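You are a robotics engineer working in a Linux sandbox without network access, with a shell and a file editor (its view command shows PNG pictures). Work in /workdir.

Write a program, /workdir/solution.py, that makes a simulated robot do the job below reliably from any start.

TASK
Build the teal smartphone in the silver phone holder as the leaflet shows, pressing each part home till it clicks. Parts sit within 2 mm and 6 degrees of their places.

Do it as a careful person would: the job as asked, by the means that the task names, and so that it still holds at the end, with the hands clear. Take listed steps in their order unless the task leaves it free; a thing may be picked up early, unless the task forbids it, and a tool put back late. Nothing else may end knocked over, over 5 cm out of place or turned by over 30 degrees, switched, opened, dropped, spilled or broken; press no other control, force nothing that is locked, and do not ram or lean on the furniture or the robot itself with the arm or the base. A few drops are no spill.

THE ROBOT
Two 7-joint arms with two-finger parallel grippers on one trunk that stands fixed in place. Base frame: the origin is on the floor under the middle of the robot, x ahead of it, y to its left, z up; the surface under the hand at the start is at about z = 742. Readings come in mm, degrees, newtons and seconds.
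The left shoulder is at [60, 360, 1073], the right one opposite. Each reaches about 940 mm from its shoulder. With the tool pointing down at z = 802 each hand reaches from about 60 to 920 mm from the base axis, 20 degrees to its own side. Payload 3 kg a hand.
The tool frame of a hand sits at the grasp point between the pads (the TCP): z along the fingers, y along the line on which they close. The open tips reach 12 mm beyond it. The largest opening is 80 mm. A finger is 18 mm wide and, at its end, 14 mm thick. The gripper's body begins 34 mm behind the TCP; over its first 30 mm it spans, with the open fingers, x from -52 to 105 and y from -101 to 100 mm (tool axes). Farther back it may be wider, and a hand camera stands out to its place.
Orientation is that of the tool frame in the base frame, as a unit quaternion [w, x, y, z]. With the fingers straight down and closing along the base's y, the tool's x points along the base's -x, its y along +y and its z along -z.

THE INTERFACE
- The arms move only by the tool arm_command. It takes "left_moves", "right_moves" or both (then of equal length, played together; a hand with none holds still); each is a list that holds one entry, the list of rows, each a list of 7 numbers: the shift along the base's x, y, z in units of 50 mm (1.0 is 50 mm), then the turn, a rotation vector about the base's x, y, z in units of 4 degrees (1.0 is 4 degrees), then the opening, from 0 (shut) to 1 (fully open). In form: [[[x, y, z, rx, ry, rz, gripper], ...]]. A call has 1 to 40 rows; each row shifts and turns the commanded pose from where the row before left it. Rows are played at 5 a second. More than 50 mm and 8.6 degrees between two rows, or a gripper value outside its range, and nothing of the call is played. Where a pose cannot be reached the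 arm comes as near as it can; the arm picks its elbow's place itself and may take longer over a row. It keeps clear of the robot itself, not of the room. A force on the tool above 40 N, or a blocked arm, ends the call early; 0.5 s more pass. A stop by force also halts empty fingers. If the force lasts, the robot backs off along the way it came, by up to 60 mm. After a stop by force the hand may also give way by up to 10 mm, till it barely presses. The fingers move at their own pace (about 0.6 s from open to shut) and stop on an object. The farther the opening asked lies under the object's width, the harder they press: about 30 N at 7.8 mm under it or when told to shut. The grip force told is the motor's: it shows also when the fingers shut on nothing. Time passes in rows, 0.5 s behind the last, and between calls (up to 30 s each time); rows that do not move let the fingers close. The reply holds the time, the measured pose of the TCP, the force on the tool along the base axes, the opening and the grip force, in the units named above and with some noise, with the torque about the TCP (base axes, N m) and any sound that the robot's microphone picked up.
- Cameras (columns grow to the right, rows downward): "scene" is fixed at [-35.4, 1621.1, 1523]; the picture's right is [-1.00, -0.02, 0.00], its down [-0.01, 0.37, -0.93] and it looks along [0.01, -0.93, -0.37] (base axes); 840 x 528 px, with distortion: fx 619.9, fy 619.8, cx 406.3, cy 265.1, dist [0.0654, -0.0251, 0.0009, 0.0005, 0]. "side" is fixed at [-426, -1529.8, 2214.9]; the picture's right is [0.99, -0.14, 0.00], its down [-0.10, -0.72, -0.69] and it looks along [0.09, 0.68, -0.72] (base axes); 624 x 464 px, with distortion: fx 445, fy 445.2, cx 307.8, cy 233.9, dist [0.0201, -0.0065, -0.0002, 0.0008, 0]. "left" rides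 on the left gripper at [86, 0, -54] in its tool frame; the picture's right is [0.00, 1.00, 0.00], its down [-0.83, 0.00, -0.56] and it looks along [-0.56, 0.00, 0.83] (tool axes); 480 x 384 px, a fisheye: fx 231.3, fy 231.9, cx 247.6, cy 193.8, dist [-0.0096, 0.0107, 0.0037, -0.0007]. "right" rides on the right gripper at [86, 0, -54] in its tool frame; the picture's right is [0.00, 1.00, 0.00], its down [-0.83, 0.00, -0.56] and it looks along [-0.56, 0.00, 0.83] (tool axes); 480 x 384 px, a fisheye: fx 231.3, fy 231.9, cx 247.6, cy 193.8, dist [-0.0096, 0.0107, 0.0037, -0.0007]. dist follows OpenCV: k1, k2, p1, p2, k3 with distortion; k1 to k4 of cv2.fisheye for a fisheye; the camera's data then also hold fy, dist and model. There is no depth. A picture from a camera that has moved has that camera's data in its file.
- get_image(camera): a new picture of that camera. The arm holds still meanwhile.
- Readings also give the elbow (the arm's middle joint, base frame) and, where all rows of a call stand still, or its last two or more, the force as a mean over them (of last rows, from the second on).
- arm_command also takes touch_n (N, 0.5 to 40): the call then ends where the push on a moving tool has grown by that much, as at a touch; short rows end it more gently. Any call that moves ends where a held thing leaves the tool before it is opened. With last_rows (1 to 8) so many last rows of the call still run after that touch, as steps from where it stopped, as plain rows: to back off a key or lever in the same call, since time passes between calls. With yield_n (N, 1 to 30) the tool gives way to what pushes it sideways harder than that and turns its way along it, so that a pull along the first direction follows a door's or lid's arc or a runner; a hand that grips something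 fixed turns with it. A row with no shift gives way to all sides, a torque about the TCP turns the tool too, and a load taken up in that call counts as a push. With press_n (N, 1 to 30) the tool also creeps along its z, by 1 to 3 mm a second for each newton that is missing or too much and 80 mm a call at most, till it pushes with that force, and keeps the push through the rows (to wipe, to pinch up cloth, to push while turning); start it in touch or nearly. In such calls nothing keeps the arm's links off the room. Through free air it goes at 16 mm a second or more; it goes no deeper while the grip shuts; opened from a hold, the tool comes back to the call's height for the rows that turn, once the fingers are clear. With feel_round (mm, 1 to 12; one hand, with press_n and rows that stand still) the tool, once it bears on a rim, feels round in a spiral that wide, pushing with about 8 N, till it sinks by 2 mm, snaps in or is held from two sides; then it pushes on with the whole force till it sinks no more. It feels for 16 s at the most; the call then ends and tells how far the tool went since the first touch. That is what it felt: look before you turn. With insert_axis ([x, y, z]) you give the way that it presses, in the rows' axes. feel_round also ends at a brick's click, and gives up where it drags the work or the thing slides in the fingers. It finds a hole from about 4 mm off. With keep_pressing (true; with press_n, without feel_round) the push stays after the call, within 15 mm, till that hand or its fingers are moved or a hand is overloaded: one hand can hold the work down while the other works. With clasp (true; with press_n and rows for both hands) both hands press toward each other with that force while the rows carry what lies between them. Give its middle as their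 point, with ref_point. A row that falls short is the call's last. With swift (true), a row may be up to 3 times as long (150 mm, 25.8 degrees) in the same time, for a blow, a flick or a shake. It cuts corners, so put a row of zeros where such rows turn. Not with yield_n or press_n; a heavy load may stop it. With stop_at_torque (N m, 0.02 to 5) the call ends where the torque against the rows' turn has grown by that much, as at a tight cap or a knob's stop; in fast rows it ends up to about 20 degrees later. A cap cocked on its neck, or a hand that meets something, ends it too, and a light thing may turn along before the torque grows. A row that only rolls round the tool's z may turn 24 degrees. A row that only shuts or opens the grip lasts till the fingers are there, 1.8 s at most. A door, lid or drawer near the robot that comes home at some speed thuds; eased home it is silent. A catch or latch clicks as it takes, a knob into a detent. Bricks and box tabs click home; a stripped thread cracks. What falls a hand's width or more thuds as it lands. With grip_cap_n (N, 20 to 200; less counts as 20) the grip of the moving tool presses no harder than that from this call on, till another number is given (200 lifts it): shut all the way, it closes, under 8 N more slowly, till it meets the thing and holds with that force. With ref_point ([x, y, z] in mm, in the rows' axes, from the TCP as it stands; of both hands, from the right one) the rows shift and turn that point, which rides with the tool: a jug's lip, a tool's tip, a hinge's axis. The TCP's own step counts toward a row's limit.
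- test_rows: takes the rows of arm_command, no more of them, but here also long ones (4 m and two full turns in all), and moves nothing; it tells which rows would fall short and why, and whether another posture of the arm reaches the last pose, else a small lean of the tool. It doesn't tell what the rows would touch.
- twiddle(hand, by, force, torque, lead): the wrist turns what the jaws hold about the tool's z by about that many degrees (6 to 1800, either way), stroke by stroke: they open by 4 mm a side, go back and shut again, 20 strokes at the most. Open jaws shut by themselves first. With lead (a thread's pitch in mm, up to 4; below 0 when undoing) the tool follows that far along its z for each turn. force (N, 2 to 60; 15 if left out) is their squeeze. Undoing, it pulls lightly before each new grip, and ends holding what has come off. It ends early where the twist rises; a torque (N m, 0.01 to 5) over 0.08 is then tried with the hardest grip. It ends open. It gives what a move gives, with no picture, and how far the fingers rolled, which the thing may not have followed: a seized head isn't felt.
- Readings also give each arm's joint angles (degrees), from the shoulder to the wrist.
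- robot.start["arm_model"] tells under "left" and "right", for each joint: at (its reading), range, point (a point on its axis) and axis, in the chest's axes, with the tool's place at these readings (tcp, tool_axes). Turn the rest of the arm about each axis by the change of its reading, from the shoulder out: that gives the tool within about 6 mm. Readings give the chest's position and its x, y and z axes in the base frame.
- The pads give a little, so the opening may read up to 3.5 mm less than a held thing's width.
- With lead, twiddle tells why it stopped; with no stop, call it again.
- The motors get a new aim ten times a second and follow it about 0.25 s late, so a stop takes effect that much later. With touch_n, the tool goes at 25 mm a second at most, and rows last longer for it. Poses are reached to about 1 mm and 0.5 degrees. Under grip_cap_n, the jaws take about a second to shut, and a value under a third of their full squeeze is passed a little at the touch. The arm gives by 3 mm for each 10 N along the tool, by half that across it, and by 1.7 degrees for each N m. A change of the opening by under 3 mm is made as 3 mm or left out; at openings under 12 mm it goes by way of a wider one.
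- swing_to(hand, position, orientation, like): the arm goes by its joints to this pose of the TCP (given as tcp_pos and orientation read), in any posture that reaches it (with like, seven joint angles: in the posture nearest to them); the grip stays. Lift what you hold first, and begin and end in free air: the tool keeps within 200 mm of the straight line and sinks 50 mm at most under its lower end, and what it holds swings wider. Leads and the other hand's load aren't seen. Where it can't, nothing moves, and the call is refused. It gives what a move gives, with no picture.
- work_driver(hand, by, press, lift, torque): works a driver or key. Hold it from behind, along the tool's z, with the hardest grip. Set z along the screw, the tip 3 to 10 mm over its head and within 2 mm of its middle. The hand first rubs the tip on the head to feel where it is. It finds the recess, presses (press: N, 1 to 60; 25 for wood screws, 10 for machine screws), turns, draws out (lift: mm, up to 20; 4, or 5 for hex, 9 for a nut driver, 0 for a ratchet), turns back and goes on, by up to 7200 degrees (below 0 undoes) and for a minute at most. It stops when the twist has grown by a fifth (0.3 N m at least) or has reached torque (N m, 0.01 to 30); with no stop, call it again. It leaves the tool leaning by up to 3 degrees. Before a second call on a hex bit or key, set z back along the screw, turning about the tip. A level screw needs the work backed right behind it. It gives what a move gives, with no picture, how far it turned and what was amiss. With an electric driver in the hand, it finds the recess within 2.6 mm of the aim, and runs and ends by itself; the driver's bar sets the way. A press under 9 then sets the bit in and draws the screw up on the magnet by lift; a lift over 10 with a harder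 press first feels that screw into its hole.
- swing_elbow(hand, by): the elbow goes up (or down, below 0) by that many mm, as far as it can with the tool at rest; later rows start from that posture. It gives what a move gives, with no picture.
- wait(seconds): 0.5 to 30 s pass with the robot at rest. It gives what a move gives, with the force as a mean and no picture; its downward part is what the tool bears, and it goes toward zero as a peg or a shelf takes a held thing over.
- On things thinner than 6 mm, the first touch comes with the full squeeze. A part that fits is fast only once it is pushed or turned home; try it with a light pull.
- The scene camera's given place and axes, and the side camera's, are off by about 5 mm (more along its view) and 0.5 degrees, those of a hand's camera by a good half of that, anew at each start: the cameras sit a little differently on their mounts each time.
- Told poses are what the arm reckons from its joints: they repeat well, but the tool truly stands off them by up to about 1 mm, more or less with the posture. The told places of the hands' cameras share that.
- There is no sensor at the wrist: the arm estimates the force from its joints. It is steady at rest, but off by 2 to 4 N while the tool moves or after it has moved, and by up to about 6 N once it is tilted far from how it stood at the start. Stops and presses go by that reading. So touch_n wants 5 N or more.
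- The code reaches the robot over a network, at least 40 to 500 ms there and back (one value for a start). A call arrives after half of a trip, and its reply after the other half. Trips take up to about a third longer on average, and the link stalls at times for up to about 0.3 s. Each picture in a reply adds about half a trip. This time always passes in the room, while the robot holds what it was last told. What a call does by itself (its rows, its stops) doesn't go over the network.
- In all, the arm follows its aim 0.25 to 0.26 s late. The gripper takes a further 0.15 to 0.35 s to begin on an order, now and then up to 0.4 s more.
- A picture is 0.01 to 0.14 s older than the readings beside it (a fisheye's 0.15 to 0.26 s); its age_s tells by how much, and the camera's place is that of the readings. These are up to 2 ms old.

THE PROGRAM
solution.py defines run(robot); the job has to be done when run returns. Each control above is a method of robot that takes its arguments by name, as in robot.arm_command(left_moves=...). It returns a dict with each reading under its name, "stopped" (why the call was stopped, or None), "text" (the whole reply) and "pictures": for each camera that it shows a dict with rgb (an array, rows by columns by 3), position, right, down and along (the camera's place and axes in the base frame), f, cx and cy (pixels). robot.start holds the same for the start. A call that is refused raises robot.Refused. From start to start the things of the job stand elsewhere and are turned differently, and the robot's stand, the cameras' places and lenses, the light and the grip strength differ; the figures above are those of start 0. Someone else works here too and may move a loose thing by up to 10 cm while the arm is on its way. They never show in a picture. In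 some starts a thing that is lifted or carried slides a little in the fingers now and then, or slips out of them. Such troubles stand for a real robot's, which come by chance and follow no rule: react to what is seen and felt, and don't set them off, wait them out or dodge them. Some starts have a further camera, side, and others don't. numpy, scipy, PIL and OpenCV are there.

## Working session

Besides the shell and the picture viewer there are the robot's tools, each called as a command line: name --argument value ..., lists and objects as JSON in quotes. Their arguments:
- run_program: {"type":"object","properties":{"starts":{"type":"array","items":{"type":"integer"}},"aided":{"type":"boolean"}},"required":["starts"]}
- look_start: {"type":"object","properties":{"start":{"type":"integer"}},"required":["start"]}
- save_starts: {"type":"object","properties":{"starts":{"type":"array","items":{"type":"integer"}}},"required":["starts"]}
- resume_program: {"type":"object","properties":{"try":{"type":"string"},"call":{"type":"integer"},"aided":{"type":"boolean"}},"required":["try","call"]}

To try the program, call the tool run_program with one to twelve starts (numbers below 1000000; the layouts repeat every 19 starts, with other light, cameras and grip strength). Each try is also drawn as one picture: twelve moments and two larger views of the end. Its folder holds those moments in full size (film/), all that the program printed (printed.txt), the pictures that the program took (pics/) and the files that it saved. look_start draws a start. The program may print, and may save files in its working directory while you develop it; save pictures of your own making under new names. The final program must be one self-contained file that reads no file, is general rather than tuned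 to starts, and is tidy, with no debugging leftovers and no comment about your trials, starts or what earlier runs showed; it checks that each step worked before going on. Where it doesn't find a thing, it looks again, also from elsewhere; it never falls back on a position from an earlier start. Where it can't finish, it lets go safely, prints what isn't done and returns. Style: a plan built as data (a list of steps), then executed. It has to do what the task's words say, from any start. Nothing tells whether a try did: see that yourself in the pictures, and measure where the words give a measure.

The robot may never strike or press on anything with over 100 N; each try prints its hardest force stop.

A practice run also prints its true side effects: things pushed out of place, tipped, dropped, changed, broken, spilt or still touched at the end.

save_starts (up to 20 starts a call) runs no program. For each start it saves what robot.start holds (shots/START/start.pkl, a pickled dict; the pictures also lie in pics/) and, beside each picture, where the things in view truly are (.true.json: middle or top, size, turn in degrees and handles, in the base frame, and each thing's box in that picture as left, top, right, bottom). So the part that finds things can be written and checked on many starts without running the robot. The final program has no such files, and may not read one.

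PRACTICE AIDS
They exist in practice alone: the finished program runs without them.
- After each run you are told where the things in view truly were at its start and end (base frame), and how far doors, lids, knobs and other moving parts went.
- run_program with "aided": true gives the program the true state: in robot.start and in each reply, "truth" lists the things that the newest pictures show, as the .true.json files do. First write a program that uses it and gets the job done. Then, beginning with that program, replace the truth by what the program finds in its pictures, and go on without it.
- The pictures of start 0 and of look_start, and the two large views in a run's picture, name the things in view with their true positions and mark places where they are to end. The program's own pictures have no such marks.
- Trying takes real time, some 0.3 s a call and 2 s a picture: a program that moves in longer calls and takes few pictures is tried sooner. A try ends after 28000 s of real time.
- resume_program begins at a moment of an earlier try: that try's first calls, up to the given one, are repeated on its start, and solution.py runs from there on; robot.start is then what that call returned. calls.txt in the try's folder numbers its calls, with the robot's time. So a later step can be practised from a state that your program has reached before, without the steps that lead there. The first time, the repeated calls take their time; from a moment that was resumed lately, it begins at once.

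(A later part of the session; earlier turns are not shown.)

run_program --starts '[78,125,128,129,130,131,132,135,154,123,139,143]' --aided true

```text
start 78: the program ran to its end; ended at 2265 s after 1250 calls; force stops 1, the hardest at 40 N; side effects: none; picture: runs/037_start78/film.png
truly, at the start (base frame, mm): phone frame middle [580.0, 172.0, 745.0], turned 120.0 degrees; main board middle [737.0, 28.0, 756.0], turned -87.0 degrees; charging board middle [511.0, -102.0, 745.0], turned 4.0 degrees; processor shield middle [540.0, -463.0, 744.0], turned 56.0 degrees; earpiece middle [493.0, 2.0, 745.0], turned -83.0 degrees; main camera middle [522.0, -171.0, 745.0], turned 63.0 degrees; wide camera middle [589.0, -470.0, 745.0], turned 24.0 degrees; zoom camera middle [708.0, -314.0, 745.0], turned 48.0 degrees; loudspeaker middle [536.0, -353.0, 745.0], turned -179.0 degrees; vibration unit middle [589.0, -60.0, 744.0], turned -1.0 degrees; slim battery middle [733.0, 118.0, 756.0], turned -87.0 degrees; back cover middle [618.0, 33.0, 748.0], turned 82.0 degrees; lens cap middle [756.0, -489.0, 744.0], turned -11.0 degrees; lens cap middle [481.0, -423.0, 743.0], turned 23.0 degrees; lens cap middle [561.0, -530.0, 744.0], turned 84.0 degrees; fingerprint reader middle [587.0, -356.0, 744.0], turned -129.0 degrees
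truly, at the end (base frame, mm): phone frame middle [680.0, -180.0, 759.0], turned -90.0 degrees; main board middle [716.0, -180.0, 762.0], turned -90.0 degrees; charging board middle [625.0, -180.0, 762.0], turned -90.0 degrees; slim battery middle [666.0, -180.0, 762.0], turned -90.0 degrees; back cover middle [680.0, -180.0, 765.0], turned -90.0 degrees; cleaning caddy middle [535.0, 465.0, 757.0], turned -90.0 degrees; screen cleaner bottle middle [720.0, 565.0, 791.0], turned -90.0 degrees; spray cap middle [720.0, 500.0, 756.0], turned -90.0 degrees; swab tube middle [717.0, 435.0, 784.0], turned -90.0 degrees; dust brush middle [715.0, 375.0, 793.0], turned -90.0 degrees
the right hand was stopped: stopped in row 2 (right hand): the force on the tool passed its limit at 40 N (the readings are from after the stop); the commanded pose is now the measured one; trying again
The phone is built.
phon:6 char:6 main:6 earp:8 radi:8 proc:6 wide:6 main:6 zoom:6 loud:6 vibr:6 head:8 batt:8 back:6 lens:6 lens:6 lens:8 fing:6 {'snap': 17} t 2265.2 real 2588 cpu 239

start 125: the program ran to its end; ended at 2051 s after 1126 calls; force stops 0; side effects: none; picture: runs/037_start125/film.png
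truly, at the start (base frame, mm): phone frame middle [611.0, 132.0, 745.0], turned -12.0 degrees; main board middle [756.0, 208.0, 756.0], turned -100.0 degrees; charging board middle [666.0, 58.0, 745.0], turned 143.0 degrees; processor shield middle [591.0, -179.0, 744.0], turned -45.0 degrees; radio shield middle [754.0, -107.0, 744.0], turned 158.0 degrees; earpiece middle [572.0, 34.0, 745.0], turned -74.0 degrees; main camera middle [787.0, -278.0, 745.0], turned 157.0 degrees; zoom camera middle [531.0, 16.0, 745.0], turned 163.0 degrees; loudspeaker middle [554.0, -240.0, 745.0], turned 160.0 degrees; vibration unit middle [623.0, -278.0, 744.0], turned 102.0 degrees; slim battery middle [772.0, 297.0, 756.0], turned -100.0 degrees; back cover middle [579.0, 303.0, 748.0], turned -135.0 degrees; lens cap middle [516.0, -210.0, 744.0], turned 143.0 degrees; board rest middle [756.0, 208.0, 747.0], turned -100.0 degrees; dust brush middle [715.0, 525.0, 793.0], turned -90.0 degrees
truly, at the end (base frame, mm): phone frame middle [680.0, -30.0, 759.0], turned -90.0 degrees; main board middle [716.0, -30.0, 762.0], turned -90.0 degrees; charging board middle [625.0, -30.0, 762.0], turned -90.0 degrees; main camera middle [726.0, -14.0, 764.0], turned -89.0 degrees; wide camera middle [726.0, -30.0, 764.0], turned 1.0 degrees; zoom camera middle [726.0, -46.0, 764.0], turned 90.0 degrees; slim battery middle [666.0, -30.0, 762.0], turned -90.0 degrees; back cover middle [680.0, -30.0, 765.0], turned -90.0 degrees; lens cap middle [726.0, -14.0, 772.0], turned 139.0 degrees; lens cap middle [726.0, -30.0, 772.0], turned 24.0 degrees; lens cap middle [726.0, -46.0, 772.0], turned 176.0 degrees; fingerprint reader middle [696.0, -30.0, 772.0], turned -141.0 degrees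; cleaning caddy middle [535.0, 615.0, 757.0], turned -90.0 degrees; dust brush middle [715.0, 525.0, 793.0], turned -90.0 degrees; swab tube middle [717.0, 585.0, 784.0], turned -90.0 degrees; spray cap middle [720.0, 650.0, 756.0], turned -90.0 degrees
main camera: the right hand was stopped: stopped in row 8 (right hand): the held thing left the tool; the commanded pose is now the measured one; trying again
lens cap: the right hand was stopped: stopped in row 5 (right hand): the held thing left the tool; the commanded pose is now the measured one; trying again
The phone is built.
phon:6 char:6 main:6 earp:6 radi:6 proc:6 wide:6 main:13 zoom:6 loud:6 vibr:6 head:6 batt:6 back:6 lens:13 lens:6 lens:6 fing:6 {'snap': 17} t 2051.1 real 2405 cpu 214

start 128: the program ran to its end; ended at 1995 s after 1092 calls; force stops 0; side effects: none; picture: runs/037_start128/film.png
truly, at the start (base frame, mm): phone frame middle [443.0, 339.0, 745.0], turned -92.0 degrees; main board middle [604.0, 230.0, 756.0], turned -105.0 degrees; charging board middle [431.0, -76.0, 750.0], turned -29.0 degrees; processor shield middle [581.0, -301.0, 744.0], turned 39.0 degrees; radio shield middle [381.0, -121.0, 744.0], turned 69.0 degrees; earpiece middle [546.0, -159.0, 745.0], turned -157.0 degrees; main camera middle [571.0, -121.0, 745.0], turned -31.0 degrees; wide camera middle [482.0, -274.0, 745.0], turned -49.0 degrees; zoom camera middle [649.0, 53.0, 745.0], turned -22.0 degrees; loudspeaker middle [613.0, -133.0, 745.0], turned 47.0 degrees; vibration unit middle [347.0, -363.0, 744.0], turned 63.0 degrees; headphone port middle [606.0, -247.0, 745.0], turned -55.0 degrees; slim battery middle [627.0, 317.0, 756.0], turned -105.0 degrees; back cover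 middle [423.0, 70.0, 748.0], turned 119.0 degrees; lens cap middle [504.0, -143.0, 744.0], turned 34.0 degrees; lens cap middle [647.0, -56.0, 744.0], turned -61.0 degrees
truly, at the end (base frame, mm): phone frame middle [530.0, -30.0, 759.0], turned -90.0 degrees; main board middle [566.0, -30.0, 762.0], turned -90.0 degrees; charging board middle [475.0, -30.0, 762.0], turned -90.0 degrees; slim battery middle [516.0, -30.0, 762.0], turned -90.0 degrees; back cover middle [530.0, -30.0, 765.0], turned -90.0 degrees; lens cap middle [576.0, -46.0, 772.0], turned 48.0 degrees; lens cap middle [576.0, -14.0, 772.0], turned -137.0 degrees; lens cap middle [576.0, -30.0, 772.0], turned 126.0 degrees; fingerprint reader middle [546.0, -30.0, 772.0], turned -90.0 degrees; cleaning caddy middle [385.0, 615.0, 757.0], turned -90.0 degrees; dust brush middle [565.0, 525.0, 793.0], turned -90.0 degrees; swab tube middle [567.0, 585.0, 784.0], turned -90.0 degrees; spray cap middle [570.0, 650.0, 756.0], turned -90.0 degrees; screen cleaner bottle middle [570.0, 715.0, 791.0], turned -90.0 degrees
The phone is built.
phon:16 char:6 main:6 earp:6 radi:6 proc:6 wide:6 main:6 zoom:6 loud:6 vibr:6 head:6 batt:6 back:6 lens:6 lens:6 lens:6 fing:6 {'snap': 17} t 1995.2 real 2378 cpu 246

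start 129: the program ran to its end; ended at 1878 s after 1108 calls; force stops 0; side effects: none; picture: runs/037_start129/film.png
truly, at the start (base frame, mm): phone frame middle [602.0, 28.0, 745.0], turned 121.0 degrees; main board middle [749.0, 181.0, 756.0], turned -84.0 degrees; charging board middle [608.0, -147.0, 745.0], turned 156.0 degrees; processor shield middle [621.0, -269.0, 744.0], turned 18.0 degrees; radio shield middle [802.0, -270.0, 744.0], turned 63.0 degrees; earpiece middle [510.0, -338.0, 745.0], turned 157.0 degrees; main camera middle [635.0, -306.0, 745.0], turned 166.0 degrees; wide camera middle [595.0, -329.0, 745.0], turned -66.0 degrees; zoom camera middle [502.0, -96.0, 745.0], turned 102.0 degrees; loudspeaker middle [740.0, -194.0, 745.0], turned -171.0 degrees; vibration unit middle [692.0, -224.0, 744.0], turned 2.0 degrees; headphone port middle [497.0, -261.0, 745.0], turned 24.0 degrees; slim battery middle [740.0, 271.0, 756.0], turned -84.0 degrees; back cover middle [617.0, 234.0, 748.0], turned -1.0 degrees; lens cap middle [664.0, -398.0, 744.0], turned -5.0 degrees; lens cap middle [546.0, -246.0, 744.0], turned 163.0 degrees
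truly, at the end (base frame, mm): phone frame middle [680.0, -80.0, 759.0], turned -90.0 degrees; main board middle [716.0, -80.0, 762.0], turned -90.0 degrees; charging board middle [625.0, -80.0, 762.0], turned -91.0 degrees; main camera middle [726.0, -64.0, 764.0], turned 179.0 degrees; wide camera middle [726.0, -80.0, 764.0], turned -91.0 degrees; zoom camera middle [726.0, -96.0, 764.0], turned 89.0 degrees; slim battery middle [666.0, -80.0, 762.0], turned -90.0 degrees; back cover middle [680.0, -80.0, 765.0], turned -90.0 degrees; lens cap middle [726.0, -96.0, 772.0], turned -84.0 degrees; fingerprint reader middle [696.0, -80.0, 772.0], turned -146.0 degrees; cleaning caddy middle [535.0, 565.0, 757.0], turned -90.0 degrees; swab tube middle [717.0, 535.0, 784.0], turned -90.0 degrees; dust brush middle [715.0, 475.0, 793.0], turned -90.0 degrees; screen cleaner bottle middle [720.0, 665.0, 791.0], turned -90.0 degrees; spray cap middle [720.0, 600.0, 756.0], turned -90.0 degrees
The phone is built.
phon:6 char:6 main:8 earp:6 radi:6 proc:6 wide:6 main:6 zoom:6 loud:6 vibr:6 head:6 batt:6 back:6 lens:6 lens:6 lens:8 fing:6 {'snap': 17} t 1878.0 real 2258 cpu 215

start 130: the program ran to its end; ended at 2033 s after 1137 calls; force stops 0; side effects: none; picture: runs/037_start130/film.png
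truly, at the start (base frame, mm): phone frame middle [487.0, -38.0, 745.0], turned 72.0 degrees; main board middle [638.0, -32.0, 756.0], turned -80.0 degrees; charging board middle [654.0, -252.0, 745.0], turned -169.0 degrees; processor shield middle [411.0, -208.0, 744.0], turned -140.0 degrees; radio shield middle [441.0, -497.0, 744.0], turned -1.0 degrees; main camera middle [669.0, -505.0, 745.0], turned 7.0 degrees; wide camera middle [532.0, -483.0, 745.0], turned -75.0 degrees; zoom camera middle [637.0, -366.0, 745.0], turned -129.0 degrees; loudspeaker middle [489.0, -349.0, 745.0], turned 110.0 degrees; vibration unit middle [569.0, -257.0, 744.0], turned 96.0 degrees; headphone port middle [563.0, -111.0, 745.0], turned 114.0 degrees; slim battery middle [623.0, 57.0, 756.0], turned -80.0 degrees; back cover middle [472.0, 159.0, 748.0], turned 18.0 degrees; lens cap middle [535.0, -390.0, 744.0], turned -149.0 degrees; lens cap middle [593.0, -298.0, 744.0], turned -138.0 degrees; lens cap middle [360.0, -208.0, 744.0], turned 22.0 degrees
truly, at the end (base frame, mm): phone frame middle [530.0, -180.0, 759.0], turned -90.0 degrees; main board middle [566.0, -180.0, 762.0], turned -89.0 degrees; charging board middle [475.0, -180.0, 762.0], turned -90.0 degrees; processor shield middle [555.0, -164.0, 763.0], turned -90.0 degrees; earpiece middle [592.0, -180.0, 762.0], turned -90.0 degrees; main camera middle [576.0, -164.0, 764.0], turned 90.0 degrees; wide camera middle [576.0, -180.0, 764.0], turned -90.0 degrees; zoom camera middle [577.0, -196.0, 764.0], turned -89.0 degrees; loudspeaker middle [475.0, -165.0, 764.0], turned 90.0 degrees; vibration unit middle [475.0, -189.0, 763.0], turned 89.0 degrees; headphone port middle [475.0, -200.0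, 763.0], turned -89.0 degrees; slim battery middle [516.0, -180.0, 762.0], turned -90.0 degrees; back cover middle [530.0, -180.0, 765.0], turned -90.0 degrees; lens cap middle [576.0, -180.0, 772.0], turned -132.0 degrees; lens cap middle [576.0, -164.0, 772.0], turned -114.0 degrees; lens cap middle [576.0, -196.0, 772.0], turned 39.0 degrees
wide camera: the fingers did not close on it squarely; trying again
main camera: the right hand was stopped: stopped in row 5 (right hand): the held thing left the tool; the commanded pose is now the measured one; trying again
main camera: it slid in the fingers; trying again
The phone is built.
phon:6 char:6 main:6 earp:6 radi:6 proc:6 wide:10 main:17 zoom:6 loud:6 vibr:6 head:10 batt:6 back:6 lens:6 lens:6 lens:6 fing:6 {'snap': 17} t 2032.6 real 2495 cpu 251

start 131: the program ran to its end; ended at 1777 s after 1126 calls; force stops 0; side effects: none; picture: runs/037_start131/film.png
truly, at the start (base frame, mm): phone frame middle [568.0, 283.0, 745.0], turned 145.0 degrees; main board middle [688.0, 171.0, 756.0], turned -88.0 degrees; charging board middle [510.0, 141.0, 756.0], turned 60.0 degrees; processor shield middle [471.0, -221.0, 744.0], turned -24.0 degrees; radio shield middle [533.0, -194.0, 744.0], turned 41.0 degrees; earpiece middle [458.0, -123.0, 745.0], turned 175.0 degrees; main camera middle [501.0, -35.0, 745.0], turned -2.0 degrees; wide camera middle [536.0, -388.0, 745.0], turned 66.0 degrees; zoom camera middle [673.0, -386.0, 745.0], turned 78.0 degrees; loudspeaker middle [662.0, -190.0, 745.0], turned 165.0 degrees; vibration unit middle [680.0, -158.0, 744.0], turned 17.0 degrees; slim battery middle [685.0, 261.0, 756.0], turned -88.0 degrees; back cover middle [520.0,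 149.0, 748.0], turned -80.0 degrees; lens cap middle [576.0, -252.0, 744.0], turned 13.0 degrees; lens cap middle [431.0, -285.0, 743.0], turned -134.0 degrees; fingerprint reader middle [508.0, -337.0, 744.0], turned -64.0 degrees
truly, at the end (base frame, mm): phone frame middle [630.0, -80.0, 759.0], turned -90.0 degrees; main board middle [666.0, -80.0, 762.0], turned -90.0 degrees; charging board middle [575.0, -80.0, 762.0], turned -90.0 degrees; main camera middle [677.0, -64.0, 764.0], turned -1.0 degrees; wide camera middle [676.0, -80.0, 764.0], turned -1.0 degrees; zoom camera middle [676.0, -96.0, 764.0], turned 88.0 degrees; slim battery middle [616.0, -80.0, 762.0], turned -90.0 degrees; back cover middle [630.0, -80.0, 765.0], turned -90.0 degrees; lens cap middle [676.0, -64.0, 772.0], turned 93.0 degrees; lens cap middle [676.0, -80.0, 772.0], turned 33.0 degrees; lens cap middle [676.0, -96.0, 772.0], turned -55.0 degrees; fingerprint reader middle [646.0, -80.0, 772.0], turned -69.0 degrees; cleaning caddy middle [485.0, 565.0, 757.0], turned -90.0 degrees; swab tube middle [667.0, 535.0, 784.0], turned -90.0 degrees; dust brush middle [665.0, 475.0, 793.0], turned -90.0 degrees; screen cleaner bottle middle [670.0, 665.0, 791.0], turned -90.0 degrees
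The phone is built.
phon:6 char:6 main:6 earp:6 radi:6 proc:6 wide:6 main:6 zoom:6 loud:6 vibr:6 head:8 batt:6 back:6 lens:6 lens:6 lens:8 fing:6 {'snap': 17} t 1777.3 real 2211 cpu 221

start 132: the program ran to its end; ended at 1976 s after 1165 calls; force stops 0; side effects: none; picture: runs/037_start132/film.png
truly, at the start (base frame, mm): phone frame middle [474.0, 35.0, 745.0], turned 97.0 degrees; main board middle [588.0, 120.0, 756.0], turned -93.0 degrees; charging board middle [484.0, 206.0, 756.0], turned 51.0 degrees; processor shield middle [656.0, -102.0, 744.0], turned 109.0 degrees; radio shield middle [643.0, -136.0, 744.0], turned 82.0 degrees; earpiece middle [529.0, -316.0, 745.0], turned -45.0 degrees; main camera middle [509.0, -193.0, 745.0], turned 20.0 degrees; wide camera middle [450.0, -197.0, 745.0], turned -150.0 degrees; zoom camera middle [370.0, 94.0, 745.0], turned 137.0 degrees; loudspeaker middle [542.0, -464.0, 745.0], turned -8.0 degrees; vibration unit middle [555.0, -364.0, 744.0], turned -158.0 degrees; headphone port middle [346.0, -158.0, 745.0], turned 63.0 degrees; slim battery middle [593.0, 210.0, 756.0], turned -93.0 degrees; back cover middle [429.0, 186.0, 748.0], turned -68.0 degrees; lens cap middle [400.0, -124.0, 744.0], turned 75.0 degrees; lens cap middle [401.0, -184.0, 744.0], turned -94.0 degrees
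truly, at the end (base frame, mm): phone frame middle [530.0, -80.0, 759.0], turned -90.0 degrees; main board middle [566.0, -79.0, 762.0], turned -90.0 degrees; charging board middle [475.0, -80.0, 762.0], turned -90.0 degrees; main camera middle [577.0, -64.0, 764.0], turned -1.0 degrees; wide camera middle [576.0, -80.0, 764.0], turned 179.0 degrees; zoom camera middle [576.0, -96.0, 764.0], turned 89.0 degrees; back cover middle [530.0, -80.0, 765.0], turned -90.0 degrees; lens cap middle [576.0, -96.0, 772.0], turned 79.0 degrees; lens cap middle [576.0, -64.0, 772.0], turned -73.0 degrees; lens cap middle [576.0, -80.0, 772.0], turned 47.0 degrees; fingerprint reader middle [546.0, -80.0, 772.0], turned -70.0 degrees; cleaning caddy middle [385.0, 565.0, 757.0], turned -90.0 degrees; swab tube middle [567.0, 535.0, 784.0], turned -90.0 degrees; dust brush middle [565.0, 475.0, 793.0], turned -90.0 degrees; screen cleaner bottle middle [570.0, 665.0, 791.0], turned -90.0 degrees; spray cap middle [570.0, 600.0, 756.0], turned -90.0 degrees
The phone is built.
phon:10 char:8 main:6 earp:6 radi:8 proc:8 wide:6 main:6 zoom:6 loud:6 vibr:6 head:6 batt:6 back:6 lens:6 lens:6 lens:6 fing:6 {'snap': 17} t 1975.9 real 2435 cpu 246

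start 135: the program ran to its end; ended at 2103 s after 1263 calls; force stops 1, the hardest at 40 N; side effects: sp lens2 on the floor; picture: runs/037_start135/film.png
truly, at the start (base frame, mm): phone frame middle [580.0, 172.0, 745.0], turned 120.0 degrees; main board middle [737.0, 28.0, 756.0], turned -87.0 degrees; charging board middle [511.0, -102.0, 745.0], turned 4.0 degrees; processor shield middle [540.0, -463.0, 744.0], turned 56.0 degrees; earpiece middle [493.0, 2.0, 745.0], turned -83.0 degrees; main camera middle [522.0, -171.0, 745.0], turned 63.0 degrees; wide camera middle [589.0, -470.0, 745.0], turned 24.0 degrees; zoom camera middle [708.0, -314.0, 745.0], turned 48.0 degrees; loudspeaker middle [536.0, -353.0, 745.0], turned -179.0 degrees; vibration unit middle [589.0, -60.0, 744.0], turned -1.0 degrees; headphone port middle [604.0, -598.0, 745.0], turned -41.0 degrees; slim battery middle [733.0, 118.0, 756.0], turned -87.0 degrees; back cover middle [618.0, 33.0, 748.0], turned 82.0 degrees; lens cap middle [481.0, -423.0, 743.0], turned 23.0 degrees; lens cap middle [561.0, -530.0, 744.0], turned 84.0 degrees; fingerprint reader middle [587.0, -356.0, 744.0], turned -129.0 degrees
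truly, at the end (base frame, mm): phone frame middle [680.0, -180.0, 759.0], turned -90.0 degrees; main board middle [716.0, -180.0, 762.0], turned -90.0 degrees; charging board middle [625.0, -180.0, 762.0], turned -90.0 degrees; slim battery middle [666.0, -180.0, 762.0], turned -90.0 degrees; back cover middle [680.0, -180.0, 765.0], turned -90.0 degrees; fingerprint reader middle [587.0, -356.0, 744.0], turned -129.0 degrees; cleaning caddy middle [535.0, 465.0, 757.0], turned -90.0 degrees; spray cap middle [720.0, 500.0, 756.0], turned -90.0 degrees; swab tube middle [717.0, 435.0, 784.0], turned -90.0 degrees; dust brush middle [715.0, 375.0, 793.0], turned -90.0 degrees
headphone port: the right hand was stopped: stopped in row 2 (right hand): the held thing left the tool; the commanded pose is now the measured one; trying again
lens cap: the right hand was stopped: stopped in row 4 (right hand): the held thing left the tool; the commanded pose is now the measured one; trying again
lens cap: the right hand was stopped: stopped in row 1 (right hand): the force on the tool passed its limit at 40 N (the readings are from after the stop); the commanded pose is now the measured one; trying again
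Giving up: the lens cap was not found
Not fitted: lens cap, fingerprint reader
phon:6 char:6 main:6 earp:8 radi:8 proc:6 wide:6 main:6 zoom:6 loud:6 vibr:6 head:8 batt:8 back:6 lens:6 lens:19 {'snap': 15, 'thud': 2} t 2102.9 real 2538 cpu 273

start 154: the program ran to its end; ended at 1887 s after 1254 calls; force stops 1, the hardest at 40 N; side effects: none; picture: runs/037_start154/film.png
truly, at the start (base frame, mm): phone frame middle [580.0, 172.0, 745.0], turned 120.0 degrees; main board middle [737.0, 28.0, 756.0], turned -87.0 degrees; charging board middle [511.0, -102.0, 745.0], turned 4.0 degrees; processor shield middle [540.0, -463.0, 744.0], turned 56.0 degrees; earpiece middle [493.0, 2.0, 745.0], turned -83.0 degrees; main camera middle [522.0, -171.0, 745.0], turned 63.0 degrees; wide camera middle [589.0, -470.0, 745.0], turned 24.0 degrees; zoom camera middle [708.0, -314.0, 745.0], turned 48.0 degrees; loudspeaker middle [536.0, -353.0, 745.0], turned -179.0 degrees; vibration unit middle [589.0, -60.0, 744.0], turned -1.0 degrees; headphone port middle [604.0, -598.0, 745.0], turned -41.0 degrees; slim battery middle [733.0, 118.0, 756.0], turned -87.0 degrees; back cover middle [618.0, 33.0, 748.0], turned 82.0 degrees; lens cap middle [481.0, -423.0, 743.0], turned 23.0 degrees; lens cap middle [561.0, -530.0, 744.0], turned 84.0 degrees; fingerprint reader middle [587.0, -356.0, 744.0], turned -129.0 degrees
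truly, at the end (base frame, mm): phone frame middle [680.0, -180.0, 759.0], turned -90.0 degrees; main board middle [716.0, -180.0, 762.0], turned -90.0 degrees; charging board middle [625.0, -180.0, 762.0], turned -90.0 degrees; slim battery middle [666.0, -180.0, 762.0], turned -90.0 degrees; back cover middle [680.0, -180.0, 765.0], turned -90.0 degrees; cleaning caddy middle [535.0, 465.0, 757.0], turned -90.0 degrees; screen cleaner bottle middle [720.0, 565.0, 791.0], turned -90.0 degrees; spray cap middle [720.0, 500.0, 756.0], turned -90.0 degrees; swab tube middle [717.0, 435.0, 784.0], turned -90.0 degrees; dust brush middle [715.0, 375.0, 793.0], turned -90.0 degrees
earpiece: the right hand was stopped: stopped in row 1 (right hand): the force on the tool passed its limit at 40 N (the readings are from after the stop); the commanded pose is now the measured one; trying again
The phone is built.
phon:10 char:6 main:6 earp:10 radi:8 proc:6 wide:6 main:6 zoom:6 loud:6 vibr:6 head:8 batt:8 back:6 lens:6 lens:6 lens:8 fing:6 {'snap': 17} t 1887.2 real 2357 cpu 242

start 123: the program ran to its end; ended at 2046 s after 1085 calls; force stops 0; side effects: none; picture: runs/037_start123/film.png
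truly, at the start (base frame, mm): phone frame middle [617.0, 386.0, 745.0], turned -81.0 degrees; main board middle [763.0, 223.0, 756.0], turned -104.0 degrees; charging board middle [576.0, 298.0, 755.0], turned -63.0 degrees; processor shield middle [787.0, -386.0, 744.0], turned -72.0 degrees; radio shield middle [656.0, -110.0, 744.0], turned 144.0 degrees; earpiece middle [552.0, -77.0, 745.0], turned -44.0 degrees; main camera middle [561.0, -17.0, 745.0], turned 14.0 degrees; wide camera middle [735.0, -212.0, 745.0], turned -93.0 degrees; zoom camera middle [509.0, -290.0, 745.0], turned 164.0 degrees; loudspeaker middle [541.0, -213.0, 745.0], turned 163.0 degrees; vibration unit middle [649.0, 120.0, 744.0], turned -151.0 degrees; slim battery middle [784.0, 310.0, 756.0], turned -104.0 degrees; back cover middle [585.0, 268.0, 748.0], turned -115.0 degrees; lens cap middle [606.0, -261.0, 744.0], turned 99.0 degrees; lens cap middle [575.0, 186.0, 744.0], turned -172.0 degrees; lens cap middle [536.0, 28.0, 744.0], turned -7.0 degrees
truly, at the end (base frame, mm): phone frame middle [680.0, 20.0, 759.0], turned -90.0 degrees; main board middle [716.0, 20.0, 762.0], turned -90.0 degrees; charging board middle [625.0, 20.0, 762.0], turned -90.0 degrees; zoom camera middle [726.0, 4.0, 764.0], turned -90.0 degrees; slim battery middle [666.0, 20.0, 762.0], turned -89.0 degrees; back cover middle [680.0, 20.0, 765.0], turned -90.0 degrees; lens cap middle [726.0, 20.0, 772.0], turned 173.0 degrees; lens cap middle [726.0, 36.0, 772.0], turned -26.0 degrees; fingerprint reader middle [696.0, 20.0, 772.0], turned -15.0 degrees; cleaning caddy middle [535.0, 665.0, 757.0], turned -90.0 degrees; dust brush middle [715.0, 575.0, 793.0], turned -90.0 degrees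; swab tube middle [717.0, 635.0, 784.0], turned -90.0 degrees; spray cap middle [720.0, 700.0, 756.0], turned -90.0 degrees; screen cleaner bottle middle [720.0, 765.0, 791.0], turned -90.0 degrees
charging board: the left hand was stopped: stopped in row 6 (left hand): the held thing left the tool; the commanded pose is now the measured one; trying again
The phone is built.
phon:6 char:13 main:6 earp:6 radi:6 proc:6 wide:6 main:6 zoom:6 loud:6 vibr:6 head:8 batt:6 back:6 lens:6 lens:6 lens:6 fing:6 {'snap': 17} t 2045.6 real 2456 cpu 232

start 139: the program ran to its end; ended at 1700 s after 1119 calls; force stops 0; side effects: none; picture: runs/037_start139/film.png
truly, at the start (base frame, mm): phone frame middle [495.0, -61.0, 745.0], turned 84.0 degrees; main board middle [647.0, 80.0, 756.0], turned -82.0 degrees; charging board middle [544.0, -136.0, 753.0], turned -27.0 degrees; processor shield middle [640.0, -348.0, 744.0], turned 176.0 degrees; main camera middle [492.0, -271.0, 745.0], turned 160.0 degrees; wide camera middle [412.0, -129.0, 745.0], turned -149.0 degrees; zoom camera middle [492.0, -391.0, 745.0], turned 57.0 degrees; loudspeaker middle [488.0, -517.0, 745.0], turned 22.0 degrees; vibration unit middle [528.0, -302.0, 744.0], turned -75.0 degrees; headphone port middle [444.0, -196.0, 745.0], turned 141.0 degrees; slim battery middle [635.0, 169.0, 756.0], turned -82.0 degrees; back cover middle [473.0, 129.0, 748.0], turned 37.0 degrees; lens cap middle [442.0, -486.0, 744.0], turned -3.0 degrees; fingerprint reader middle [401.0, -238.0, 744.0], turned 18.0 degrees; board rest middle [647.0, 80.0, 747.0], turned -82.0 degrees
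truly, at the end (base frame, mm): phone frame middle [580.0, -180.0, 759.0], turned -90.0 degrees; main board middle [616.0, -180.0, 762.0], turned -90.0 degrees; charging board middle [525.0, -180.0, 762.0], turned -90.0 degrees; main camera middle [626.0, -164.0, 764.0], turned -179.0 degrees; wide camera middle [626.0, -180.0, 764.0], turned 90.0 degrees; zoom camera middle [626.0, -196.0, 764.0], turned 90.0 degrees; slim battery middle [566.0, -180.0, 762.0], turned -90.0 degrees; back cover middle [580.0, -180.0, 765.0], turned -90.0 degrees; lens cap middle [626.0, -196.0, 772.0], turned 61.0 degrees; lens cap middle [626.0, -164.0, 772.0], turned 20.0 degrees; lens cap middle [626.0, -180.0, 772.0], turned -44.0 degrees; fingerprint reader middle [596.0, -180.0, 772.0], turned -7.0 degrees; cleaning caddy middle [435.0, 465.0, 757.0], turned -90.0 degrees; screen cleaner bottle middle [620.0, 565.0, 791.0], turned -90.0 degrees; spray cap middle [620.0, 500.0, 756.0], turned -90.0 degrees; swab tube middle [617.0, 435.0, 784.0], turned -90.0 degrees
The phone is built.
phon:10 char:6 main:6 earp:6 radi:8 proc:6 wide:6 main:6 zoom:6 loud:6 vibr:6 head:6 batt:6 back:10 lens:6 lens:6 lens:6 fing:6 {'snap': 17} t 1700.0 real 2203 cpu 223

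start 143: the program ran to its end; ended at 1886 s after 1137 calls; force stops 1, the hardest at 40 N; side effects: none; picture: runs/037_start143/film.png
truly, at the start (base frame, mm): phone frame middle [450.0, 143.0, 745.0], turned -95.0 degrees; main board middle [592.0, 194.0, 756.0], turned -87.0 degrees; charging board middle [413.0, -117.0, 745.0], turned -63.0 degrees; processor shield middle [376.0, -267.0, 744.0], turned -3.0 degrees; radio shield middle [437.0, -243.0, 744.0], turned 42.0 degrees; earpiece middle [518.0, 51.0, 745.0], turned 30.0 degrees; main camera middle [566.0, -181.0, 745.0], turned -102.0 degrees; wide camera middle [514.0, -120.0, 745.0], turned 69.0 degrees; zoom camera middle [559.0, -149.0, 745.0], turned -79.0 degrees; loudspeaker middle [532.0, -316.0, 745.0], turned -59.0 degrees; vibration unit middle [591.0, -148.0, 744.0], turned -151.0 degrees; headphone port middle [330.0, -300.0, 744.0], turned 115.0 degrees; slim battery middle [587.0, 284.0, 756.0], turned -87.0 degrees; back cover middle [493.0, 302.0, 748.0], turned -3.0 degrees; lens cap middle [357.0, -126.0, 744.0], turned -171.0 degrees; lens cap middle [370.0, -35.0, 744.0], turned 160.0 degrees
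truly, at the end (base frame, mm): phone frame middle [530.0, -30.0, 759.0], turned -90.0 degrees; main board middle [566.0, -30.0, 762.0], turned -90.0 degrees; charging board middle [475.0, -30.0, 762.0], turned -90.0 degrees; slim battery middle [516.0, -30.0, 762.0], turned -90.0 degrees; back cover middle [530.0, -30.0, 765.0], turned -90.0 degrees; lens cap middle [576.0, -46.0, 772.0], turned -171.0 degrees; lens cap middle [576.0, -30.0, 772.0], turned 137.0 degrees; lens cap middle [576.0, -14.0, 772.0], turned 64.0 degrees; fingerprint reader middle [546.0, -30.0, 772.0], turned -7.0 degrees; cleaning caddy middle [385.0, 615.0, 757.0], turned -90.0 degrees; dust brush middle [565.0, 525.0, 793.0], turned -90.0 degrees; swab tube middle [567.0, 585.0, 784.0], turned -90.0 degrees; spray cap middle [570.0, 650.0, 756.0], turned -90.0 degrees; screen cleaner bottle middle [570.0, 715.0, 791.0], turned -90.0 degrees
headphone port: the fingers did not close on it squarely; trying again
headphone port: the right hand was stopped: stopped in row 2 (right hand): the force on the tool passed its limit at 40 N (the readings are from after the stop); the commanded pose is now the measured one; trying again
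fingerprint reader: the right hand was stopped: stopped in row 2 (right hand): the held thing left the tool; the commanded pose is now the measured one; trying again
The phone is built.
phon:6 char:6 main:6 earp:6 radi:6 proc:8 wide:6 main:6 zoom:6 loud:6 vibr:6 head:10 batt:6 back:6 lens:6 lens:6 lens:6 fing:13 {'snap': 17} t 1886.3 real 2321 cpu 244
```

```bash
cd /workdir/dev; for s in 78 154 143; do echo "#### $s"; grep -B7 -A5 "passed its limit" ../runs/037_start$s/events.txt | cut -c1-280; done; echo; tail -42 ../runs/037_start135/events.txt | cut -c1-300
```

```text
#### 78
10 cal left [-0.77  0.24  4.54  0.06 -0.1   0.11] [681.3, -178.9, 742.0, -90.0, 0.0] [796.6, -162.4, 742.0, 2.1, 58.0]
10 datum left 0.0
16 cal right [-2.5   0.35  3.32 -0.29  0.32  0.13] [680.9, -179.5, 742.0, -89.8, 0.0] [796.6, -162.4, 742.0, 2.1, 58.0]
16   ! move the right hand was stopped: stopped in row 2 (right hand): the force on the tool passed its limit at 40 N (the ([646.2, -179.4, 756.2, 90.3, 0.0], 10.0, None, 3.9) 759.9/0 757.6/-1 757.1/0 756.0/2 756.2/-1
26 cal left [-0.56  0.1   4.48  0.01 -0.12  0.2 ] [681.3, -179.0, 742.0, -90.1, 0.0] [799.4, -163.9, 742.0, 4.0, 58.0]
26 datum left 0.0
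32 cal right [-2.36  0.25  3.43 -0.35  0.33  0.01] [680.9, -179.5, 742.0, -89.7, 0.0] [799.4, -163.9, 742.0, 4.0, 58.0]
32    sink 13.5/0 11.1/0 10.3/1 9.2/1 8.2/-0 6.8/1 6.1/-1 6.1/1 6.1/6 xy [0.  0.2] F [-0.  0.]
32 datum right 0.1
#### 154
53   press [0.5, -10.0, 6.0, 180.0, 0.0] 0
53    sink 5.1/-0 4.3/-1 4.2/2 4.1/4 4.1/6 3.9/11 3.7/12 2.8/15snap xy [-0.3 -0.3] F [-3. -2.]
53 == earpiece t 462.0 real 774 n 226
55   measure right earpie > earpiece True [1.87, -0.43, 0.0] [493.4, 2.6, 742.0, 97.5, 0.0] ([493.0, 2.0], 742.0, -83.0, 0)
55   pick earpiece cost 4.3 hold [0.0, 6.0, 0.4, -90.0, 0.0] seatyaw False 15.0 23.0
55    sink 10.0/-1 9.3/-1 8.2/-1 6.5/-0 5.3/-1 4.3/-1 4.2/1 4.2/4 4.1/7 xy [ 0.1 -0.2] F [-2. -2.]
55    sink  xy [ 0.1 -0.2] F [0. 0.]
55   ! move the right hand was stopped: stopped in row 1 (right hand): the force on the tool passed its limit at 40 N (the ([487.6, 1.9, 742.2, 8.0, 0.2], 14.3, 8.8, -10.2) 
55   ! in grasp
57   measure right earpie > earpiece True [0.17, -0.01, 0.0] [493.8, 2.8, 742.0, 97.7, 0.0] ([493.0, 3.0], 742.0, -83.0, 0)
57   pick earpiece cost 5.0 hold [0.0, 3.0, 0.4, -90.0, 0.0] seatyaw False 15.0 23.0
57    sink 11.8/1 9.6/1 8.3/0 7.4/-0 6.1/-0 5.4/-0 4.3/1 4.1/3 4.1/8 xy [-0.  -0.3] F [-2. -2.]
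57    sink  xy [-0.1 -0.4] F [0. 0.]
#### 143
101   empty 6.8 2.8
101   ! grasp the fingers did not close on it squarely ([324.8, -298.9, 741.5, -16.7, 0.1], 21.8, 6.8, -39.3) 
103   measure right headph > headphone port True [0.28, 0.2, 0.0] [330.3, -301.2, 742.0, 78.1, 0.0] ([329.0, -301.0], 740.0, 74.0, 10)
103   pick headphone port cost 0.5 hold [0.0, 6.0, 0.4, -90.0, 0.0] seatyaw False 7.0 15.0
103    sink 11.3/1 9.7/-0 8.8/0 7.8/-0 6.6/-0 5.0/-0 4.0/1 3.4/2 3.4/8 xy [0.1 0.6] F [-2.  2.]
103    sink -0.1/0 xy [ 0.  -0.3] F [0. 0.]
103   held w 6.4 21.4
103   ! move the right hand was stopped: stopped in row 2 (right hand): the force on the tool passed its limit at 40 N (the ([387.3, -214.1, 741.7, 60.2, 0.1], 6.4, 6.8, -16.7) 745.3/1 744.5/2 743.5/2 742.1/2 741.7/0
103   ! in put_down
105   measure right headph > headphone port True [0.16, -0.08, 0.0] [391.1, -209.3, 742.0, 144.7, 0.1] ([390.0, -210.0], 742.0, 142.0, 0)
105   pick headphone port cost 0.6 hold [-4.5, 0.0, 1.3, 0.0, 0.0] seatyaw 180 13.0 21.0
105    sink 5.5/-1 4.5/-1 2.5/-0 2.1/-1 0.6/-2 -0.5/-2 xy [ 0.1 -0. ] F [-1. -0.]
105   held w 12.2 16.7

131    sink 4.0/0 3.0/0 2.1/-0 -0.2/0 xy [ 0.6 -0.2] F [-1. -0.]
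131   held w 10.9 13.5
132   ! move the right hand was stopped: stopped in row 4 (right hand): the held thing left the tool; the commanded pose is ([757.8, -488.3, 780.6, 57.9, 0.3], 7.0, 10.5, 3.2) 
132   ! in lay
132   empty 7.0 0.1
136   gather [('lens c', 751.0, -485.0, 1.57)]
138   measure right lens c > lens cap True [0.2, 0.19, 0.0] [750.7, -484.4, 742.0, 1.2, 0.0] ([750.0, -484.0], 742.0, 119.0, 180)
138   pick lens cap cost 8.0 hold [-1.6, -6.1, 6.8, 75.0, 45.0] seatyaw False 12.0 20.0
138    sink 4.0/2 3.9/4 3.9/8 xy [ 0.4 -0.1] F [-0. -1.]
138    sink  xy [ 0.2 -0.1] F [0. 0.]
138   held w 10.9 16.7
138   sweep [807.1, -492.1, 750.2, -10.0, 24.0] [674.1, -468.6, 750.2, -10.0, 24.0] [10.6, 57.7, -15.4, 76.4, -33.8, 64.2, -55.7]
142   gather [('lens c', 740.0, -478.0, 1.32)]
144   measure right lens c > lens cap True [-0.02, -0.03, 0.0] [739.6, -477.9, 742.0, 16.5, 0.0] ([739.0, -478.0], 742.0, 128.0, 0)
144   pick lens cap cost 0.6 hold [0.7, 0.7, 1.3, 45.0, 0.0] seatyaw 180 12.0 20.0
144    sink 4.3/0 2.9/0 1.5/-0 0.3/-0 0.1/-0 xy [-0.   0.2] F [-0. -0.]
144   held w 10.9 17.1
146    phone [0.05 0.04 0.06] [-0.28  0.25  0.27]
146    sink 4.5/0 3.2/0 2.1/0 0.8/0 -0.4/1 xy [-0. -0.] F [0. 0.]
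148    phone [ 0.05  0.01 -0.12] [-0.25  0.19  0.28]
148   measure right lens c > lens cap True [0.18, 0.12, 0.1] ('SEAT', [0.4, -0.1, 2.0, 145.3, 0.1], 'off 0.41') ([726.0, -164.0], 771.0, 157.0, 0)
148   press [-1.5, 0.0, 3.8, 180.0, 0.0] 0
148    sink 5.3/-0 4.8/0 4.5/3 4.4/4 4.3/6 4.1/10 4.0/12 2.9/14snap xy [0.6 0.6] F [-1. -0.]
148 == lens cap t 1798.4 real 2224 n 973
150   measure right lens c > lens cap True [0.23, 1.29, 0.0] [481.2, -422.9, 742.0, 16.6, 0.0] ([481.0, -423.0], 739.0, 23.0, 13)
150   pick lens cap cost 0.4 hold [-5.8, 1.6, 0.4, -15.0, 0.0] seatyaw False 12.0 20.0
150    sink 9.5/0 8.3/1 6.9/1 5.4/2 4.5/2 3.2/2 2.3/2 2.1/4 2.1/9 xy [0.2 0. ] F [ 1. -0.]
150    sink  xy [-0.2  0. ] F [0. 0.]
150   ! move the right hand was stopped: stopped in row 1 (right hand): the force on the tool passed its limit at 40 N (the ([474.3, -422.9, 740.1, 1.6, 0.2], 10.9, 10.9, -0.4) 
150   ! in grasp
150   heard thud, thud
152   measure right lens c > lens cap False [-1.34, -1.26, 0.0] [480.4, -422.3, 741.7, -1.6, 0.0] 
156   seek lens cap False []
158   measure left radio  > fingerprint reader False [-1.17, -0.08, 0.0] [793.5, 44.9, 744.6, 7.8, 0.0] ([587.0, -356.0], 742.0, -129.0, 0)
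162   seek lens cap False [([726.0, -164.0], 770.0, 157.0, 0), ([726.0, -180.0], 770.0, 116.0, 0)]
177   gather [('finger', 588.0, -357.0, 1.69)]
181   seek lens cap [733.6, -100.9, 753.6, -4.6, 36.4] [([726.0, -164.0], 770.0, 157.0, 0), ([726.0, -180.0], 770.0, 116.0, 0)]
183   measure right lens c > lens cap False [-0.01, -0.69, -0.21] [732.2, -99.0, 751.6, 88.5, 0.0] ([726.0, -164.0], 770.0, 157.0, 0)
202   seek lens cap False [([726.0, -164.0], 770.0, 157.0, 0), ([726.0, -180.0], 770.0, 116.0, 0)]
202   seek lens cap [731.1, -88.7, 742.0, 91.9, 0.0] [([726.0, -164.0], 770.0, 157.0, 0), ([726.0, -180.0], 770.0, 116.0, 0)]
204   measure right lens c > lens cap False [0.16, -2.71, -1.08] [730.7, -89.0, 742.1, 89.3, 0.0] ([726.0, -164.0], 770.0, 157.0, 0)
206   measure left lens c > lens cap False [-2.09, -1.57, 0.0] [798.4, 48.6, 744.0, 135.0, 0.0] ([726.0, -164.0], 770.0, 157.0, 0)
```

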